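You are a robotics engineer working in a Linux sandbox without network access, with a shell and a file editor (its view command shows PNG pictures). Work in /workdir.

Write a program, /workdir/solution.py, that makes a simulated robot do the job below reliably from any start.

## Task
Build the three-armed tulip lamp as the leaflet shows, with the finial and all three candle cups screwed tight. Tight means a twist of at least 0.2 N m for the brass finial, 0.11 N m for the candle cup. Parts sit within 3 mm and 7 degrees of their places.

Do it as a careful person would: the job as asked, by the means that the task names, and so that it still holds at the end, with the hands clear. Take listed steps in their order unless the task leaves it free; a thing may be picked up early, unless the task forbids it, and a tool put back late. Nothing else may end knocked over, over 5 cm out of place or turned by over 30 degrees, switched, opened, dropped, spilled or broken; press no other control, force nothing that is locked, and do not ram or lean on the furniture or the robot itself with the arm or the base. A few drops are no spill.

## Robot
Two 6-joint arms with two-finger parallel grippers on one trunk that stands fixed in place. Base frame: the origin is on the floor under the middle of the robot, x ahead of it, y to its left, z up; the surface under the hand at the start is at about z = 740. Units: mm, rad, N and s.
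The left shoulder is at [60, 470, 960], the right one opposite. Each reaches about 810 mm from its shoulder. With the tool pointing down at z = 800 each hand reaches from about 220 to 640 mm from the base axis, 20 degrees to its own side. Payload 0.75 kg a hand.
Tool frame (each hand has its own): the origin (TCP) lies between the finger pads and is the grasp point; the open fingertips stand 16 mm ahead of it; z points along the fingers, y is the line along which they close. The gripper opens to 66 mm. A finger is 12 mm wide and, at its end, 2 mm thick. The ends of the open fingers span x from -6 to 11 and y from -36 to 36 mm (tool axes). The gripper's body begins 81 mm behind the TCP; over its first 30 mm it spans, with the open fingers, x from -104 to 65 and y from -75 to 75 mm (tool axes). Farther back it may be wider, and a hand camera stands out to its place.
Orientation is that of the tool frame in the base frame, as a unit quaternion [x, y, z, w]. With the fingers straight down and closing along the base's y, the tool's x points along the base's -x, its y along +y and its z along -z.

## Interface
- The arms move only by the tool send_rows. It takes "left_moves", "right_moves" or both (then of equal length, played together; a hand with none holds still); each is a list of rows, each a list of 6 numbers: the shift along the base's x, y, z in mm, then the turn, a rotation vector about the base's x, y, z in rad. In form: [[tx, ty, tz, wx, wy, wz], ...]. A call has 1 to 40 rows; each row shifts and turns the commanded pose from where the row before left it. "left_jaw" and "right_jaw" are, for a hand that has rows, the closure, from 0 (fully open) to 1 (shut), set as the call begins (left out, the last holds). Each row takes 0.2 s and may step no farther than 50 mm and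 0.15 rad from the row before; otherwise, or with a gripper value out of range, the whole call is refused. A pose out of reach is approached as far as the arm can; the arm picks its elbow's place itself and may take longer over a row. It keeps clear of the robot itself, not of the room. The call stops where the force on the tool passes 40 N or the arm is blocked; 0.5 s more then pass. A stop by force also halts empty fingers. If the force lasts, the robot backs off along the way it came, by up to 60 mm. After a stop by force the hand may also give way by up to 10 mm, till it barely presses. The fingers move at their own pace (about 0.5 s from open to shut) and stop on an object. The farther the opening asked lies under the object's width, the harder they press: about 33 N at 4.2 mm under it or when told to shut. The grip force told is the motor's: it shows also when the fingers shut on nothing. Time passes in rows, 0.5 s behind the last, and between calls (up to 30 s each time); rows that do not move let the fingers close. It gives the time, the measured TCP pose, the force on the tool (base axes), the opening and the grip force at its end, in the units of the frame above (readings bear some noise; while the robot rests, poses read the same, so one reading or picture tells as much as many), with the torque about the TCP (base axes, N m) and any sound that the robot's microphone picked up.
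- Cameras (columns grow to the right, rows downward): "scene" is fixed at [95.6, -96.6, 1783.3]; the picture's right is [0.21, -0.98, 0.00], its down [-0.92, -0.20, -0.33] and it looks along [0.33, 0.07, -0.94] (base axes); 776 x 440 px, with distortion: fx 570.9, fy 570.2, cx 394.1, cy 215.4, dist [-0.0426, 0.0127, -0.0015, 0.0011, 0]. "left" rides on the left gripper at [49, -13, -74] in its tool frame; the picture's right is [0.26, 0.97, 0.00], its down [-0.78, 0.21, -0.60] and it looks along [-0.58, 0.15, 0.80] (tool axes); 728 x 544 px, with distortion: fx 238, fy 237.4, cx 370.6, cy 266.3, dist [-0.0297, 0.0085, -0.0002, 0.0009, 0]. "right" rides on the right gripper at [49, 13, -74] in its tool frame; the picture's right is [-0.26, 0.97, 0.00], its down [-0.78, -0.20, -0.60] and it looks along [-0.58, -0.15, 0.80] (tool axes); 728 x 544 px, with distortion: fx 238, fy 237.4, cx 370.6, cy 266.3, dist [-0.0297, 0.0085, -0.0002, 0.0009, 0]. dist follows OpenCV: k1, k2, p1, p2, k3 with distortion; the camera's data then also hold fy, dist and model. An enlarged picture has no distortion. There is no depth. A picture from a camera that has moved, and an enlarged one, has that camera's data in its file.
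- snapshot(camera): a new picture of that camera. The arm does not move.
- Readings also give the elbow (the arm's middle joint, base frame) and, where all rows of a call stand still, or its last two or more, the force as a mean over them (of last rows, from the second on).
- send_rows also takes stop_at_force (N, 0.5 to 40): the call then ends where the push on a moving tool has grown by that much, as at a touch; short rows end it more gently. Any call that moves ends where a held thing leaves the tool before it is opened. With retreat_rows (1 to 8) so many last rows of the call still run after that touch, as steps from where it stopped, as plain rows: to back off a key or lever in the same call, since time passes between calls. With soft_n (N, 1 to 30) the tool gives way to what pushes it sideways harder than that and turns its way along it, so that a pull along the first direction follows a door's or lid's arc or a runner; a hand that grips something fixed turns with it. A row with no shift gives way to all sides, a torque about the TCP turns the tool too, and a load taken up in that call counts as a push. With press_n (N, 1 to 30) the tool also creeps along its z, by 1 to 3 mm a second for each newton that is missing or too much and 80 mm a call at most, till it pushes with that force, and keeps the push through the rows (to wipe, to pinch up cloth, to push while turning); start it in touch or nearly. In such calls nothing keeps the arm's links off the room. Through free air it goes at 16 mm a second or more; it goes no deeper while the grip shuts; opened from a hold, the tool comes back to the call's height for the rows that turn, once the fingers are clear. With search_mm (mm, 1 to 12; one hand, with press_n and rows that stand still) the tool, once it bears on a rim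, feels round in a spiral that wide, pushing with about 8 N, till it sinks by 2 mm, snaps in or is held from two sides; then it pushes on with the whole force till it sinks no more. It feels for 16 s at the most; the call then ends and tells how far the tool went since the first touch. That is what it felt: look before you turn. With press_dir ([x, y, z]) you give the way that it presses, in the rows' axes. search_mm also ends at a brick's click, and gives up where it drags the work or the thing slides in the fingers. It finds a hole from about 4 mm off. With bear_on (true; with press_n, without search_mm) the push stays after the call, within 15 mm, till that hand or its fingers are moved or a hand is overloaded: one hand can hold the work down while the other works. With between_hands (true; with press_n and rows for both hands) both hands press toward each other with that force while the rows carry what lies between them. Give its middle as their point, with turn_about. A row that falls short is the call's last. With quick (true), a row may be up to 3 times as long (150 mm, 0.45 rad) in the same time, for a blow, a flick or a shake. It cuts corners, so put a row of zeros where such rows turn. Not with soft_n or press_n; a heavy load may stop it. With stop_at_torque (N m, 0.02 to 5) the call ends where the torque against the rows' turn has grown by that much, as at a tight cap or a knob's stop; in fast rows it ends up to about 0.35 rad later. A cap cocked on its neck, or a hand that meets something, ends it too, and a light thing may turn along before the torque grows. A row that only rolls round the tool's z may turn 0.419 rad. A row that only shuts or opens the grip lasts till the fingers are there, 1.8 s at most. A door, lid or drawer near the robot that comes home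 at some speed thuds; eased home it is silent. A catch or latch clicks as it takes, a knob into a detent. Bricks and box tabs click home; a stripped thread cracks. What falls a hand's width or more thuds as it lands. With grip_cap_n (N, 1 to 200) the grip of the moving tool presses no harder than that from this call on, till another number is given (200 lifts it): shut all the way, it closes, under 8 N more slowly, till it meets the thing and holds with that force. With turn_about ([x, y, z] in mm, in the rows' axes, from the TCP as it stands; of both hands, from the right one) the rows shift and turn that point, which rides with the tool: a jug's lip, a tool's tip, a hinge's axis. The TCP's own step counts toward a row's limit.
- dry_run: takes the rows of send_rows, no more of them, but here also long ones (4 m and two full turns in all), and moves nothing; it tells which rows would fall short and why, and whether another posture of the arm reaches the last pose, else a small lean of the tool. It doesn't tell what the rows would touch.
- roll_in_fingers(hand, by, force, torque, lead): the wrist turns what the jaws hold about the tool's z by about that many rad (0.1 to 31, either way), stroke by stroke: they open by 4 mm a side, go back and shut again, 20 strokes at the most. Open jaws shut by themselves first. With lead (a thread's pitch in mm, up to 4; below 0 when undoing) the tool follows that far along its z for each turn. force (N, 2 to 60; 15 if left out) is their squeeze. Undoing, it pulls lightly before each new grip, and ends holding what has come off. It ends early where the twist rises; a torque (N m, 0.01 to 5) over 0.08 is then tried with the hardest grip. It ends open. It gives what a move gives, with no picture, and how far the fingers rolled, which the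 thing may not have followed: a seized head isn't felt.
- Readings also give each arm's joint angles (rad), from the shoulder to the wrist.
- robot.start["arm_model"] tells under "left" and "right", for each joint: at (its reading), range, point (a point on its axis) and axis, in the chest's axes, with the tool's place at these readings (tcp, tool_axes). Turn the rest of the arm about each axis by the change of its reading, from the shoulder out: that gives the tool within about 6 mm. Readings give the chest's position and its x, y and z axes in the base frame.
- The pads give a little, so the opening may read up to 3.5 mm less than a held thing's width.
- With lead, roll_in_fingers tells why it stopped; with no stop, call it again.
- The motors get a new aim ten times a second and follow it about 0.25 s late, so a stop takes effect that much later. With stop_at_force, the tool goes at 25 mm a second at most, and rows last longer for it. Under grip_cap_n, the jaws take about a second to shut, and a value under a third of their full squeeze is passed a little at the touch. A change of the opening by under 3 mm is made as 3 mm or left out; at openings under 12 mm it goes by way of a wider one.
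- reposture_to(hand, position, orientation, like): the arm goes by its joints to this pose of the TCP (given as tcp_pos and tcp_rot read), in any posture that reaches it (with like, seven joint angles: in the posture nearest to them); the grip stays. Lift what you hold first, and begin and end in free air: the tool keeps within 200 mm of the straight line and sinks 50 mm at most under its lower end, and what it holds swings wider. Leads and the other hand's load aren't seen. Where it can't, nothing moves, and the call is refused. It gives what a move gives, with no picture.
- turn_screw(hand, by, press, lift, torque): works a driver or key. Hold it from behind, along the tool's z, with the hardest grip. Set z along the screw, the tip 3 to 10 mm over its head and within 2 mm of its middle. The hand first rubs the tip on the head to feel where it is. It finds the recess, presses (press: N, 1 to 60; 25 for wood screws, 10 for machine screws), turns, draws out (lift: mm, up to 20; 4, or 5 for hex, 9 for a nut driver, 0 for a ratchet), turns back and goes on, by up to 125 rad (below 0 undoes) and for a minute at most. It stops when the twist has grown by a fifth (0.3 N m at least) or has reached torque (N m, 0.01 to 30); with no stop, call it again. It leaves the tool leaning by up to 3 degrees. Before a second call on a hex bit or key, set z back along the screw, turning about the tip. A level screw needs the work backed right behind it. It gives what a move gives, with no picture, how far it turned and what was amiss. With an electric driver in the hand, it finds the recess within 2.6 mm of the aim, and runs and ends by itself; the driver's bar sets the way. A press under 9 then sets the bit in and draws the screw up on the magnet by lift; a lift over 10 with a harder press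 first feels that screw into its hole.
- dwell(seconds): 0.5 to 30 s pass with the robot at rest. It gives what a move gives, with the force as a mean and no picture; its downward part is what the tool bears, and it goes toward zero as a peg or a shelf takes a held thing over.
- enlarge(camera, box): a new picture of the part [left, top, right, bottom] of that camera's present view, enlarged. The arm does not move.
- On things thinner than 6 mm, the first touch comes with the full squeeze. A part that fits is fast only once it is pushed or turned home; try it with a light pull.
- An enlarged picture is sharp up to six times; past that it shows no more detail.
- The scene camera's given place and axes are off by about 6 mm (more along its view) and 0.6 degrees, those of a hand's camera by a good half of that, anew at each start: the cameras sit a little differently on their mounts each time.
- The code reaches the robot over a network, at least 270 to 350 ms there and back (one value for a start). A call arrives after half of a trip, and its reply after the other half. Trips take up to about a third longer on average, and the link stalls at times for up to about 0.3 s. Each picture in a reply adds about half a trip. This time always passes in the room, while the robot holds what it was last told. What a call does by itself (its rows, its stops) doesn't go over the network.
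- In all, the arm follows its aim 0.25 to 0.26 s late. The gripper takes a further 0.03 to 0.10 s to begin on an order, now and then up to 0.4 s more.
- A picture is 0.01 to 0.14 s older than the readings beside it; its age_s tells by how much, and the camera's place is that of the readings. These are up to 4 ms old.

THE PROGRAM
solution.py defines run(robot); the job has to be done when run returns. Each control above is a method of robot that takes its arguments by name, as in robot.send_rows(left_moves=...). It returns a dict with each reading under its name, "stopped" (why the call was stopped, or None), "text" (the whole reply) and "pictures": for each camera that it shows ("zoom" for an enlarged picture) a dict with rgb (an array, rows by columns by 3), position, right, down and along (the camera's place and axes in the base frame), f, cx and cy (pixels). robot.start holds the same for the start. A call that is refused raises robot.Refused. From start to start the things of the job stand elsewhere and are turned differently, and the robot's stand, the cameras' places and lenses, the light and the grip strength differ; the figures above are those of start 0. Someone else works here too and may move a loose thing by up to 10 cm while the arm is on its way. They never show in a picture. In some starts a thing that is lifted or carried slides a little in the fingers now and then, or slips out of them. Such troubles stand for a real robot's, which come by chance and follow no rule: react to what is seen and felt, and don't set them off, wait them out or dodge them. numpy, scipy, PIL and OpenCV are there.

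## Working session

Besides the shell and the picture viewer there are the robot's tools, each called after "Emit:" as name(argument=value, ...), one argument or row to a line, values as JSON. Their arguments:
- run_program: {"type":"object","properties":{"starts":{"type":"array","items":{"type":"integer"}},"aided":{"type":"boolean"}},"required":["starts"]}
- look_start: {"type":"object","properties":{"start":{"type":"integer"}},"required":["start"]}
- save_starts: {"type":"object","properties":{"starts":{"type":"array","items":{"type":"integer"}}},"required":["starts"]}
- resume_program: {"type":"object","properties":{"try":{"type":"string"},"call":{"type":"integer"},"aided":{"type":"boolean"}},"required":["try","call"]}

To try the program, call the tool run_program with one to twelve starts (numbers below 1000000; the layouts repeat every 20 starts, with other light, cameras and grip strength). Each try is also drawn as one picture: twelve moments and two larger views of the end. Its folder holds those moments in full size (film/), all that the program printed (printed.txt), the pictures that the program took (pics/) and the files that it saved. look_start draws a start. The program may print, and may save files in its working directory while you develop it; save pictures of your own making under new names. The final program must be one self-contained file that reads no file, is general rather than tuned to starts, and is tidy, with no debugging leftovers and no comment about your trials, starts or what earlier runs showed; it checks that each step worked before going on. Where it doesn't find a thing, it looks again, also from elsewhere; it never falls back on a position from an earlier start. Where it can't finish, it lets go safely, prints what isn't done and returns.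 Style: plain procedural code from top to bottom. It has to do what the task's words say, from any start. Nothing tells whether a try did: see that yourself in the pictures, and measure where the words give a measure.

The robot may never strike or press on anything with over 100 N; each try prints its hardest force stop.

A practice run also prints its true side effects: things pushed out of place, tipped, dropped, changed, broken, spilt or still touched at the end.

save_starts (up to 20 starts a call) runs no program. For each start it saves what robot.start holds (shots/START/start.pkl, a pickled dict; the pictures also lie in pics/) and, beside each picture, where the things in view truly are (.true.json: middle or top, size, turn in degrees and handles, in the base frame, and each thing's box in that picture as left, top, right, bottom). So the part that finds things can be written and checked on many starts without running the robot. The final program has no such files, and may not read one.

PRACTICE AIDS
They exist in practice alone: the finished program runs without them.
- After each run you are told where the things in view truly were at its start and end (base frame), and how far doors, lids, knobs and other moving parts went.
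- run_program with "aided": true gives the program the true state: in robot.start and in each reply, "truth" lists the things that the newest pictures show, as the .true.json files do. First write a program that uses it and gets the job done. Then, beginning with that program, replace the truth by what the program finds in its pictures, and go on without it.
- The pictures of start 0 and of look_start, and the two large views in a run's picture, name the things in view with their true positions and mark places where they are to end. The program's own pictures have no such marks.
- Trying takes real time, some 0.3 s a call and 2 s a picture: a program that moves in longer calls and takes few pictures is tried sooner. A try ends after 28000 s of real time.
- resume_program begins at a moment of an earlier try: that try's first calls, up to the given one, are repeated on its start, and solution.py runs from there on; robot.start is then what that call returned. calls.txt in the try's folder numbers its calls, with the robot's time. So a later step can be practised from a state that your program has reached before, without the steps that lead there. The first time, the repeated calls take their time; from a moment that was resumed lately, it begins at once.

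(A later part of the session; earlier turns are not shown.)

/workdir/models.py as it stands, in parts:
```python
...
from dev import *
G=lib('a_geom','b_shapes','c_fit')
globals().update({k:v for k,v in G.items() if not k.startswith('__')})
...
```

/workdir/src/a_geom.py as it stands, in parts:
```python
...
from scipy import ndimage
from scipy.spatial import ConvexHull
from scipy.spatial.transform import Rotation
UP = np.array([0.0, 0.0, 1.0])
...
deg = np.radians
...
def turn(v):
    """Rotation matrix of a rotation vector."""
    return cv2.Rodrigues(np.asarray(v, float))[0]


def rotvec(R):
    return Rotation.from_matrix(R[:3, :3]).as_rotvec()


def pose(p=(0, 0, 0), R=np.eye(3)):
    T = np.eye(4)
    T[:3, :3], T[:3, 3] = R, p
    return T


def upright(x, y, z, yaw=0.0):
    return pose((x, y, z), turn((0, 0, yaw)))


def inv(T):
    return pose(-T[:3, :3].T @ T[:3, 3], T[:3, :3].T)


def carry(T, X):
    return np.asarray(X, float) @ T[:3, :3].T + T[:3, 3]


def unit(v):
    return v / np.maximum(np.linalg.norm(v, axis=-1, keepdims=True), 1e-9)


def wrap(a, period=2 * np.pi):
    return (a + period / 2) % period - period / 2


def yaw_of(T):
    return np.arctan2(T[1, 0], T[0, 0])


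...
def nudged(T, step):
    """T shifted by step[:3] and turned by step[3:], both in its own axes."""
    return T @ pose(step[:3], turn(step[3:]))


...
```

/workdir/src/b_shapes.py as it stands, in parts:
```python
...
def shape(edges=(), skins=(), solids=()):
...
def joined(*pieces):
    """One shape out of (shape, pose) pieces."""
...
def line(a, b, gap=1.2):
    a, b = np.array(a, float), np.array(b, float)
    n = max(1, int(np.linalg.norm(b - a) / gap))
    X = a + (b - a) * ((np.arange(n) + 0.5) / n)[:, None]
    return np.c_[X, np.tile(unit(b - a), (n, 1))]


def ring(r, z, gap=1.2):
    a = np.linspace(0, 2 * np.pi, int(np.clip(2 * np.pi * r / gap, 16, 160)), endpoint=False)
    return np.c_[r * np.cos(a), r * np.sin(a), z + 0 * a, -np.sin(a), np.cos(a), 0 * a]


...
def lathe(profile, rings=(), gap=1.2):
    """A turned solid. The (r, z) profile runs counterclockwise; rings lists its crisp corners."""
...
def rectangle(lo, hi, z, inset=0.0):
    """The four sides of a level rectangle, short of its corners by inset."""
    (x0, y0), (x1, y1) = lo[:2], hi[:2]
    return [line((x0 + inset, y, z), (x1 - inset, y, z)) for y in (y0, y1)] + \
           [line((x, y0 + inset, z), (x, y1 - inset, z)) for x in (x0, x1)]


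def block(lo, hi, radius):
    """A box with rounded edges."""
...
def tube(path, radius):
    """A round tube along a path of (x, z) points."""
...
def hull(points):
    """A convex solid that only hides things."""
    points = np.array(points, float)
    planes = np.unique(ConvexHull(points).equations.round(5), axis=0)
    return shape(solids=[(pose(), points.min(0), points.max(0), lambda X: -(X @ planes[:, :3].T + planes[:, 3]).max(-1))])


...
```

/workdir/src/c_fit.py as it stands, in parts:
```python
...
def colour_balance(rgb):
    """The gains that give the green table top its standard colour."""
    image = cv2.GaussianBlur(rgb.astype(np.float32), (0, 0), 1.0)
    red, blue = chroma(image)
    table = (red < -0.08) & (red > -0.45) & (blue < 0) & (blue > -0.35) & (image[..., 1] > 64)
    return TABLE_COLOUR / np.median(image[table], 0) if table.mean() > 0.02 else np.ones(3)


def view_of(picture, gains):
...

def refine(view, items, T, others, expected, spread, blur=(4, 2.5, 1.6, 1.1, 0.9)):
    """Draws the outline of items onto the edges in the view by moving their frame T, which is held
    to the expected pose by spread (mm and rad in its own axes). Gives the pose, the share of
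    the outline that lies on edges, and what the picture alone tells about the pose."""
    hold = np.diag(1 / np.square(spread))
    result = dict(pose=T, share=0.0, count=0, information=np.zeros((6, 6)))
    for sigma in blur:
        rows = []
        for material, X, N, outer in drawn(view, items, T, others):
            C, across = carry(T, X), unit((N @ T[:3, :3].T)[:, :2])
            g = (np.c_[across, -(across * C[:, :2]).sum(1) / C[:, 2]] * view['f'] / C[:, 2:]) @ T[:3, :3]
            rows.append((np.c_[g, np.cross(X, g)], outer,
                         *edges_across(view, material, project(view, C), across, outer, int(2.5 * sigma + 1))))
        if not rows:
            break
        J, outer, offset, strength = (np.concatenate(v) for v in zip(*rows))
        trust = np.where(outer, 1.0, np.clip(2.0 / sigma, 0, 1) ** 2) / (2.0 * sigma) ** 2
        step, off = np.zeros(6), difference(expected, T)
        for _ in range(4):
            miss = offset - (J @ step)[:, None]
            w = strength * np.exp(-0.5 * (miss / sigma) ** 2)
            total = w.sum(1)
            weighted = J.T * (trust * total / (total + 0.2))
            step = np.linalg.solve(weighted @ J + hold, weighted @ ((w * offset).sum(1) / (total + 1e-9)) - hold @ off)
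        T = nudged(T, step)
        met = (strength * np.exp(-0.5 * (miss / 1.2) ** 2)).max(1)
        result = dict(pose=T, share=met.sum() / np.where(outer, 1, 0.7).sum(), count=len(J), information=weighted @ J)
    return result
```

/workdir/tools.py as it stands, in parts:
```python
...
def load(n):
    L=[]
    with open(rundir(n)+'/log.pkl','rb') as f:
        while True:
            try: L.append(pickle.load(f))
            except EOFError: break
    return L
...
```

View /workdir/v/a.png

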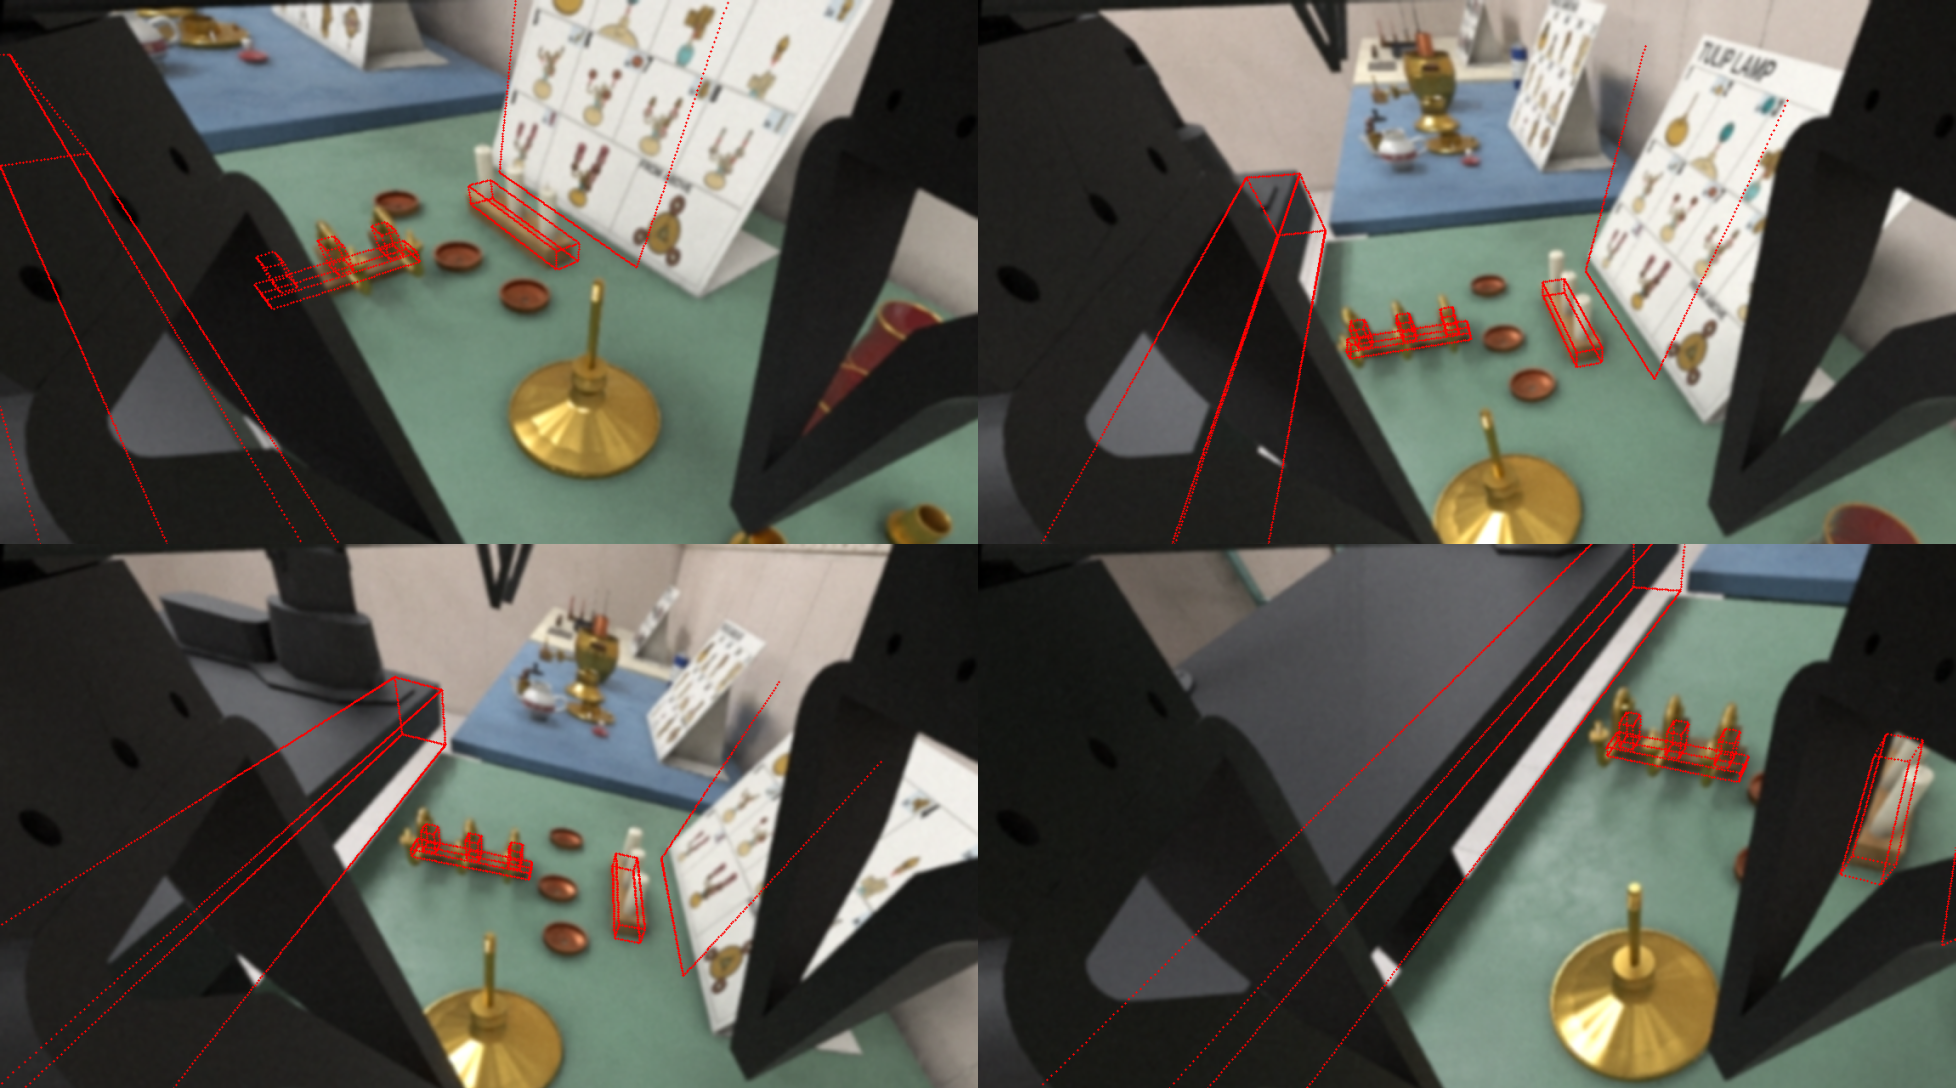

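```bash
cd /workdir && cp src/c_fit.py src/c_fit_old.py && sed -i "s/G=lib('a_geom','b_shapes','c_fit')/G=lib('a_geom','b_shapes','c_fit_old')/" models.py && python3 - <<'E'
s=open('/workdir/src/c_fit.py').read()
s=s.replace('''def refine(view, items, T, others, expected, spread, blur=(4, 2.5, 1.6, 1.1, 0.9)):
    """Draws the outline of items onto the edges in the view by moving their frame T, which is held
    to the expected pose by spread (mm and rad in its own axes). Gives the pose, the share of
    the outline that lies on edges, and what the picture alone tells about the pose."""
    hold = np.diag(1 / np.square(spread))
''','''def refine(view, items, T, others, expected, doubt, blur):
    """Draws the outline of items onto the edges in the view by moving their frame T, which is held
    to the expected pose by the covariance doubt (mm and rad in its own axes). Gives the pose, the
    share of the outline that lies on edges, and what the picture alone tells about the pose."""
    hold = np.linalg.inv(doubt)
''')
open('/workdir/src/c_fit.py','w').write(s)
E
cat >> src/a_geom.py <<'E'


def both(R):
    """A rotation acting on steps (shift and turn)."""
    return np.kron(np.eye(2), R[:3, :3])


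def lever(a, b):
    """Takes a small step of a rigid body, given at its point a, to its point b."""
    M = np.eye(6)
    M[:3, 3:] = np.cross(np.eye(3), b - a).T
    return M


def moved(T, step):
    """T shifted by step[:3] and turned by step[3:], both in the outer axes."""
    return pose(T[:3, 3] + step[:3], turn(step[3:]) @ T[:3, :3])


def step_between(A, B):
    """The step that moves A into B."""
    return np.r_[B[:3, 3] - A[:3, 3], rotvec(B[:3, :3] @ A[:3, :3].T)]


def raised(T, height):
    return pose(T[:3, 3] + height * UP, T[:3, :3])


def pointing_down(yaw, tilt=0.0):
    """The tool's axes with the camera looking toward the azimuth yaw and the fingers leaning that way by tilt."""
    return turn((0, 0, yaw)) @ turn((0, -tilt, 0)) @ np.diag([-1.0, 1.0, -1.0])
E
sed -i 's/^UP = .*/UP = np.array([0.0, 0.0, 1.0])\nTABLE = 740.0/; s/^from scipy.spatial import ConvexHull/from scipy.interpolate import CubicSpline\nfrom scipy.spatial import ConvexHull/' src/a_geom.py
cat > src/d_parts.py <<'E'


# ---------------------------------------------------------------- the lamp's parts and the gripper

def torus(r, z, radius):
    a = deg(np.linspace(-90, 270, 9))
    return lathe(np.c_[r + radius * np.cos(a), z + radius * np.sin(a)])


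def corners(lo, hi):
    return np.array([(x, y, z) for x in (lo[0], hi[0]) for y in (lo[1], hi[1]) for z in (lo[2], hi[2])], float)


def foot_shape():
    body = lathe([(0, 0), (68, 0), (68, 4), (66, 7), (48, 12.6), (15, 25.5), (9.2, 36), (15, 45.5), (9, 53.7), (14, 58.5),
                  (14, 60), (4, 60), (4, 119), (3.88, 119.5), (3.88, 130), (3.05, 130.5), (3.05, 132), (0, 132)],
                 rings=(1, 10, 16), gap=1.5)
    return joined((body, pose()), (shape([ring(65, 7.2, 2), ring(66.3, 7.2, 2)]), pose()))


def bead_shape():
    half = [(4.31, 1.53), (5.73, 0), (11.63, 0), (14.13, 3), (16.85, 6), (18.31, 9), (18.92, 12)]
    return lathe(half + [(19, 14)] + [(r, 28 - z) for r, z in half[::-1]] + half[:1], rings=(0, 1, 2, 12, 13, 14))


def hub_shape():
    lo, hi = (13.7, -6.75, 0), (34.4, 6.75, 20)
    socket = joined((block(lo, hi, 0.45), pose()), (hull(corners((9, -5, 0), (13.7, 5, 19.5))), pose()),
                    (shape(rectangle((16.7, -3.3), (31.4, 3.3), 20, 0.8) + rectangle(lo, hi, 19.7, 1.2)), pose()))
    body = lathe([(4.4, 0), (11, 0), (11, 32), (4.4, 32), (4.4, 0)], rings=(1, 2, 3))
    return joined((body, pose()), *[(socket, upright(0, 0, 0, deg(a))) for a in (0, 120, 240)])


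def arm_shape():
    """The origin lies where the tenon meets the head; x points to the stud."""
    knots = np.array([(0.1, 10.7), (1.8, 14), (6.5, 22.5), (13, 25.3), (24.8, 21.4), (30.2, 10), (33, -1), (38.4, -9.8),
                      (51, -13), (67.7, -9.7), (70.9, 1), (70.8, 13)])
    length = np.r_[0, np.cumsum(np.linalg.norm(np.diff(knots, axis=0), axis=1))]
    curve = tube(CubicSpline(length, knots)(np.arange(0, length[-1], 1.2)), 4.7)
    collar = lathe([(0, 14.2), (6, 14.2), (9, 17), (9, 21), (2.9, 21), (2.9, 31.8), (1.95, 33), (0, 33)], rings=(2, 3, 6))
    return joined((block((-6.2, -2, -19), (6.2, 2, 0), 1.2), pose()), (block((-9.8, -5.4, 0), (9.8, 5.4, 11.7), 2.6), pose()),
                  (curve, pose()), (collar, pose((71, 0, 0))))


def part(pieces, count, side, grip, pad, width, squeeze, entry, tilts, period=0.0):
    """grip is the point of the part that is held, pad the point of the tool that holds it,
    entry the height over its seat at which the part first meets the lamp,
    period the angle after which it looks the same (0 for a round part)."""
    cloud = np.vstack([np.vstack([s['pairs'][:, :3], s['edges'][:, :3]]) for s, _ in pieces])
    cloud = cloud[np.isfinite(cloud).all(1)]
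    cloud = cloud[np.unique(np.rint(cloud / 4), axis=0, return_index=True)[1]]
    middle = (cloud.min(0) + cloud.max(0)) / 2 * ((1, 0, 1) if period > np.pi else (0, 0, 1))
    return dict(items=[(s, material, pose()) for s, material in pieces], material=pieces[0][1], cloud=cloud, middle=middle,
                radius=np.linalg.norm((cloud - middle)[:, :2], axis=1).max(), count=count, side=side, grip=np.array(grip, float),
                pad=np.array(pad, float), width=width, squeeze=squeeze, entry=entry, tilts=deg(tilts), period=period)


LEANS = (0, 10, -10, 20, -20, 30, 40)
PARTS = {
    'foot': part([(foot_shape(), 'brass')], 1, 'right', (0, 0, 74), (3, 0, 8), 8, 200, 0, LEANS),
    'bead': part([(bead_shape(), 'turquoise')], 1, 'right', (0, 0, 14), (3, 0, 8), 38, 25, 72, LEANS),
    'hub': part([(hub_shape(), 'brass')], 1, 'right', (0, 0, 28), (3, 0, 11), 22, 200, 44, (0, 10, -10), deg(120)),
    'finial': part([(lathe([(0, 0), (9, 0), (9, 13), (6, 17), (12.2, 22.3), (12.2, 33.5), (2.05, 48), (0, 48)],
                           rings=(1, 2, 6)), 'brass')], 1, 'right', (0, 0, 28), (0, 0, 6), 24.4, 25, 12, (0,)),
    'arm': part([(arm_shape(), 'brass')], 3, 'left', (28, 0, 14), (3, 0, 6), 9.4, 200, 19, LEANS, deg(360)),
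    'pan': part([(lathe([(3.4, 0), (16, 0), (27, 4), (27, 12), (24, 12), (24, 5.6), (13, 3), (3.4, 3), (3.4, 0)],
                        rings=(1, 2, 3, 4, 5, 7)), 'copper')], 3, 'left', (0, 0, 8.5), (3.5, 0, 11), 54, 20, 12, LEANS),
    'cup': part([(lathe([(0, 0), (11, 0), (8.5, 9), (19, 13), (19, 16), (14, 16), (14, 36), (13, 38), (11.9, 38), (10.7, 37),
                         (10.7, 16), (0, 16)], rings=(1, 3, 4, 5, 7, 8)), 'brass')], 3, 'right', (0, 0, 28), (0, 0, 7), 28, 25, 9, (0,)),
    'candle': part([(lathe([(0, 0), (8.5, 0), (10, 2), (10, 67.8), (8, 70), (0, 70)], rings=(3, 4)), 'wax')],
                   3, 'left', (0, 0, 54), (3, 0, 5), 20, 15, 22, LEANS),
    'shade': part([(lathe([(0, 0), (17.1, 0), (17.1, 20), (19.7, 27), (24.4, 35), (27.4, 43), (27.3, 52), (25.5, 62), (24.7, 72),
                           (24.9, 82), (26.6, 91), (28, 97.5), (0, 97.5)], rings=(1,), gap=1.6), 'glass'),
                   (torus(28.5, 99, 0.95), 'brass'), (torus(27.5, 45, 0.6), 'brass'), (torus(27.5, 51, 0.6), 'brass')],
                  3, 'right', (0, 0, 99), (3, 0, 4), 59, 15, 77, LEANS),
}
# The wooden racks, in the frame of a part that stands in them, and that frame's height.
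RACKS = {'arm': (776.0, [corners((-11, -8, -26), (11, 8, -0.5)), corners((-15, -28, -36), (15, 28, -26))]),
         'candle': (745.0, [corners((-17, -17, -5), (17, 17, 17))])}
GRIPPER_BODY = [corners((-35, -75, -130), (35, 75, -81)), corners((-104, -32, -140), (65, 32, -81)),
                corners((35, -28, -95), (66, 28, -66)), corners((-40, -40, -230), (40, 40, -130))]


def finger_corners(width):
    """For each finger the corners of its tip, its waist and its root."""
    tip = [(-1.4, -0.1, 16), (8.85, -0.1, 16), (8.85, 0.8, 16), (-1.4, 0.8, 16)]
    waist = [(-15.5, 3.67, -25), (17, 3.67, -25), (17, 18.5, -25), (-15.5, 18.5, -25)]
    root = [(x, y, z) for x, z in ((-23, -52), (26, -52), (-16, -72), (20, -72)) for y in (6, 28)]
    return [[(np.array(P) + (0, width / 2, 0)) * (1, side, 1) for P in (tip, waist, root)] for side in (1, -1)]


def finger_items(width, T=np.eye(4)):
    items = []
    for tip, waist, root in finger_corners(width):
        edges = [line(tip[0], waist[0]), line(tip[2], waist[2]), line(tip[0], tip[1], 0.5)]
        items.append((shape(edges, solids=hull(np.r_[tip, waist])['solids'] + hull(np.r_[waist, root])['solids']), 'black', T))
    return items


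def gripper_hulls(width):
    """The convex pieces of the gripper: corners and face planes."""
    pieces = GRIPPER_BODY + [P for tip, waist, root in finger_corners(width) for P in (np.r_[tip, waist], np.r_[waist, root])]
    return [(P, np.unique(ConvexHull(P).equations.round(4), axis=0)) for P in pieces]
E
cat > src/e_arm.py <<'E'


# ---------------------------------------------------------------- moving the arms
# Joint vectors q are readings. A hand's error model turns them into the true pose of its tool:
# six joint offsets, a shift of the whole arm, and a small remainder that changes with the posture.

JOINTS = [0, 1, 3, 4, 5, 6]
SCALE = np.array([1, 1, 1, 200, 200, 200.0])


class Trouble(Exception):
    """A step did not work."""


def new_hand(robot, side, slot):
    model, chest = robot.start['arm_model'][side], np.round(robot.start['chest position'])
    rest = pose(model['tcp'] + chest, Rotation.from_matrix(np.transpose(model['tool_axes'])).as_matrix())
    picture = robot.start['pictures'][side]
    gains = colour_balance(picture['rgb'])
    told_mount = inv(rest) @ view_of(picture, gains)['told']
    hand = dict(robot=robot, side=side, slot=slot, rest=rest, at=np.array(model['at'])[JOINTS],
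                points=np.array(model['point'])[JOINTS] + chest, axes=unit(np.array(model['axis'])[JOINTS]),
                limits=np.array(model['range'])[JOINTS], error=np.zeros(15), command=rest, way=np.zeros(6),
                friction=np.ones(6), lag_doubt=np.tile(np.diag([0.003 ** 2, 0.2 ** 2]), (6, 1, 1)),
                gains=gains, told_mount=told_mount, mount=told_mount, held=None)
    take_reading(hand, robot.start)
    hand['seen_at'] = hand['q']
    return hand


def forward(hand, q):
    """The tool's pose at these joint angles, and its step for each joint."""
    R, p, axes, points = np.eye(3), np.zeros(3), [], []
    for axis, point, angle in zip(hand['axes'], hand['points'], q - hand['at']):
        axes.append(R @ axis)
        points.append(R @ point + p)
        R = R @ turn(axis * angle)
        p = points[-1] - R @ point
    T = pose(p, R) @ hand['rest']
    return T, np.vstack([np.cross(axes, T[:3, 3] - points).T, np.transpose(axes)])


def inverse(hand, T, q):
    """The joint angles near q that come closest to the pose T, and by how much they miss it."""
    for _ in range(25):
        at, J = forward(hand, q)
        miss, J = step_between(at, T) * SCALE, J * SCALE[:, None]
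        if np.linalg.norm(miss) < 0.01:
            break
        step = np.linalg.solve(J.T @ J + (1 + 3 * np.linalg.norm(miss)) * np.eye(6), J.T @ miss)
        q = q + step * min(1, 0.4 / abs(step).max())
    return q, np.linalg.norm(miss)


def tool_pose(hand, q=None):
    T = forward(hand, (hand['q'] if q is None else q) + hand['error'][:6])[0]
    return nudged(pose(hand['error'][6:9]) @ T, hand['error'][9:])


def joints_for(hand, T, near=None):
    """The readings at which the tool truly has the pose T; None if the arm can't go there with ease."""
    offsets, shift, rest = np.split(hand['error'], [6, 9])
    goal = pose(-shift) @ T @ inv(nudged(pose(), rest))
    wrist = carry(goal, (0, 0, -200)) - hand['points'][1]
    if np.linalg.norm(wrist) > 600:
        return None
    if near is None:
        bearing, sense = np.arctan2(wrist[1], wrist[0]), hand['axes'][0, 2]
        near = np.array([sense * bearing, 0.1, 1.3, 0, 1.5, sense * wrap(bearing - yaw_of(T) + np.pi)])
    q, miss = inverse(hand, goal, near + offsets)
    q = q - offsets
    inside = (q > hand['limits'][:, 0] + 0.04).all() and (q < hand['limits'][:, 1] - 0.04).all()
    return q if miss < 0.1 and inside and q[2] > 0.45 and q[4] > 0.25 else None


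def take_reading(hand, reply):
    side = hand['side']
    read = pose(reply[side + '_tcp_pos'], Rotation.from_quat(reply[side + '_tcp_rot']).as_matrix())
    angles = np.array(reply[side + '_joint angles'])[JOINTS]
    at, J = forward(hand, angles)
    weight = np.repeat([1 / 0.1, 1 / 0.0007], 3)
    A, b = np.vstack([J * weight[:, None], np.eye(6) / 0.0006]), np.r_[step_between(at, read) * weight, np.zeros(6)]
    hand['q'] = angles + np.linalg.lstsq(A, b, rcond=None)[0]
    hand['width'] = reply[side + '_grip_width']


def sag_and_band(hand, q):
    """A moving joint trails its command by the sag plus or minus the band of its friction."""
    T, J = forward(hand, q)
    arm = (lever(T[:3, 3], carry(T, (0, 0, -150))) @ J)[2, 1] / 500
    return np.array([0, 6.5 + 32 * arm, -6.5, 0, 0, 0]) / 1000, np.array([3, 5.7 + 16 * abs(arm), 6.7, 2.3, 3.3, 3]) / 1000


def lead(hand, q, way):
    sag, band = sag_and_band(hand, q)
    return sag + way * band * hand['friction']


def rows_to(hand, goal):
    """Rows that take the command to the goal; they are rounded as the robot rounds them."""
    step = step_between(hand['command'], goal)
    count = int(max(np.linalg.norm(step[:3]) / 48, np.linalg.norm(step[3:]) / 0.145)) + 1
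    row = np.r_[(step[:3] / count).round(1), (step[3:] / count).round(4)]
    for _ in range(count):
        hand['command'] = moved(hand['command'], row)
    return [row.tolist()] * count


def forget_command(hand):
    """After a stop the command lies wherever the robot left it; it is found again while moving."""
    hand['command'], hand['way'] = forward(hand, hand['q'])[0], np.zeros(6)
    hand['lag_doubt'][:, 0, 0] += 0.02 ** 2


def send(hand, rows, **options):
    for k in range(0, len(rows), 40):
        reply = hand['robot'].send_rows(**{hand['side'] + '_moves': rows[k:k + 40]}, **options)
        take_reading(hand, reply)
        if reply['stopped']:
            forget_command(hand)
            raise Trouble(f"the {hand['side']} hand was stopped: {reply['stopped']}")
    return reply


def learn_lag(hand, goal, travel):
    """Shares what each joint fell short by between a shift of its command and its friction."""
    band, shift = sag_and_band(hand, goal)[1], np.zeros(6)
    for j in np.flatnonzero(abs(hand['way']) == 1):
        doubt, h = hand['lag_doubt'][j], np.array([1, hand['way'][j] * band[j]])
        doubt += np.diag([0.0004 ** 2 + min(0.01 * travel, 0.004) ** 2, 0.01 ** 2])
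        gain = doubt @ h / (h @ doubt @ h + 0.0005 ** 2)
        shift[j], more = gain * (goal[j] - hand['q'][j])
        hand['friction'][j] = np.clip(hand['friction'][j] + more, 0.3, 2.5)
        doubt -= np.outer(gain, h @ doubt)
    hand['command'] = moved(hand['command'], -forward(hand, goal)[1] @ shift)


def follow(hand, path, free=True):
    """Leads the joints along a path of joint vectors, one a row. In free air it learns their lag."""
    rows, before, start = [], hand['q'], hand['q']
    for q in path:
        hand['way'] = np.where(abs(q - before) > 2e-4, np.sign(q - before), hand['way'] if rows else 0)
        rows += rows_to(hand, forward(hand, q + lead(hand, q, hand['way']))[0])
        before = q
    send(hand, rows + [[0.0] * 6])
    if free:
        learn_lag(hand, before, abs(before - start).max())


def straight(hand, q, T, end, pace):
    """Joint vectors from q to end, which is the pose T, along which the tool goes straight by pace mm a row."""
    A = tool_pose(hand, q)
    count = int(1.4 * max(np.linalg.norm(T[:3, 3] - A[:3, 3]) / pace, abs(end - q).max() / (0.005 * pace))) + 1
    path = []
    for t in np.arange(1, count) / count:
        t = t * t * (3 - 2 * t)
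        guess = q + t * (end - q)
        at = pose(A[:3, 3] + t * (T[:3, 3] - A[:3, 3]), tool_pose(hand, guess)[:3, :3])
        exact = joints_for(hand, at, guess)
        path.append(guess if exact is None else exact)
    return path + [end]


def miss_of(hand, T, point=(0, 0, 0)):
    """How far a point that rides with the tool is from where it would be at the pose T."""
    return carry(T, point) - carry(tool_pose(hand), point)


def move(hand, T, pace=20.0, free=True):
    """Moves the tool straight to the true pose T nearby."""
    end = joints_for(hand, T, hand['q'])
    if end is None:
        raise Trouble(f"the {hand['side']} hand can't reach {T[:3, 3].round()}")
    follow(hand, straight(hand, hand['q'], T, end, pace), free)


def settle(hand, T, within, point=(0, 0, 0)):
    """Corrects until the point is that near to its place sideways, and nearly so in height."""
    for _ in range(6):
        if np.linalg.norm(miss_of(hand, T, point) * (1, 1, 0.4)) < within:
            return
        move(hand, T)


def set_jaw(hand, width, squeeze=200):
    send(hand, [[0.0] * 6], grip_cap_n=squeeze, **{hand['side'] + '_jaw': float(np.clip(1 - width / 66, 0, 1))})
E
python3 - <<'E'
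import pickle
s=pickle.load(open('/workdir/shots/0/start.pkl','rb'));print([k for k in s]);print(s['chest position'],[ (k,type(v)) for k,v in s['pictures']['left'].items()])
E
```

```text
['stopped', 'text', 't', 'left_tcp_pos', 'left_tcp_rot', 'left_ft_force', 'left_wrist_torque', 'left_grip_width', 'left_grip_force', 'left_joint angles', 'left_elbow', 'right_tcp_pos', 'right_tcp_rot', 'right_ft_force', 'right_wrist_torque', 'right_grip_width', 'right_grip_force', 'right_joint angles', 'right_elbow', 'chest position', 'chest axes', 'pictures', 'arm_model']
[0.1, -0.2, 960.2] [('position', <class 'numpy.ndarray'>), ('right', <class 'numpy.ndarray'>), ('down', <class 'numpy.ndarray'>), ('along', <class 'numpy.ndarray'>), ('f', <class 'float'>), ('cx', <class 'float'>), ('cy', <class 'float'>), ('fy', <class 'float'>), ('dist', <class 'numpy.ndarray'>), ('model', <class 'str'>), ('age_s', <class 'float'>), ('rgb', <class 'numpy.ndarray'>)]
```

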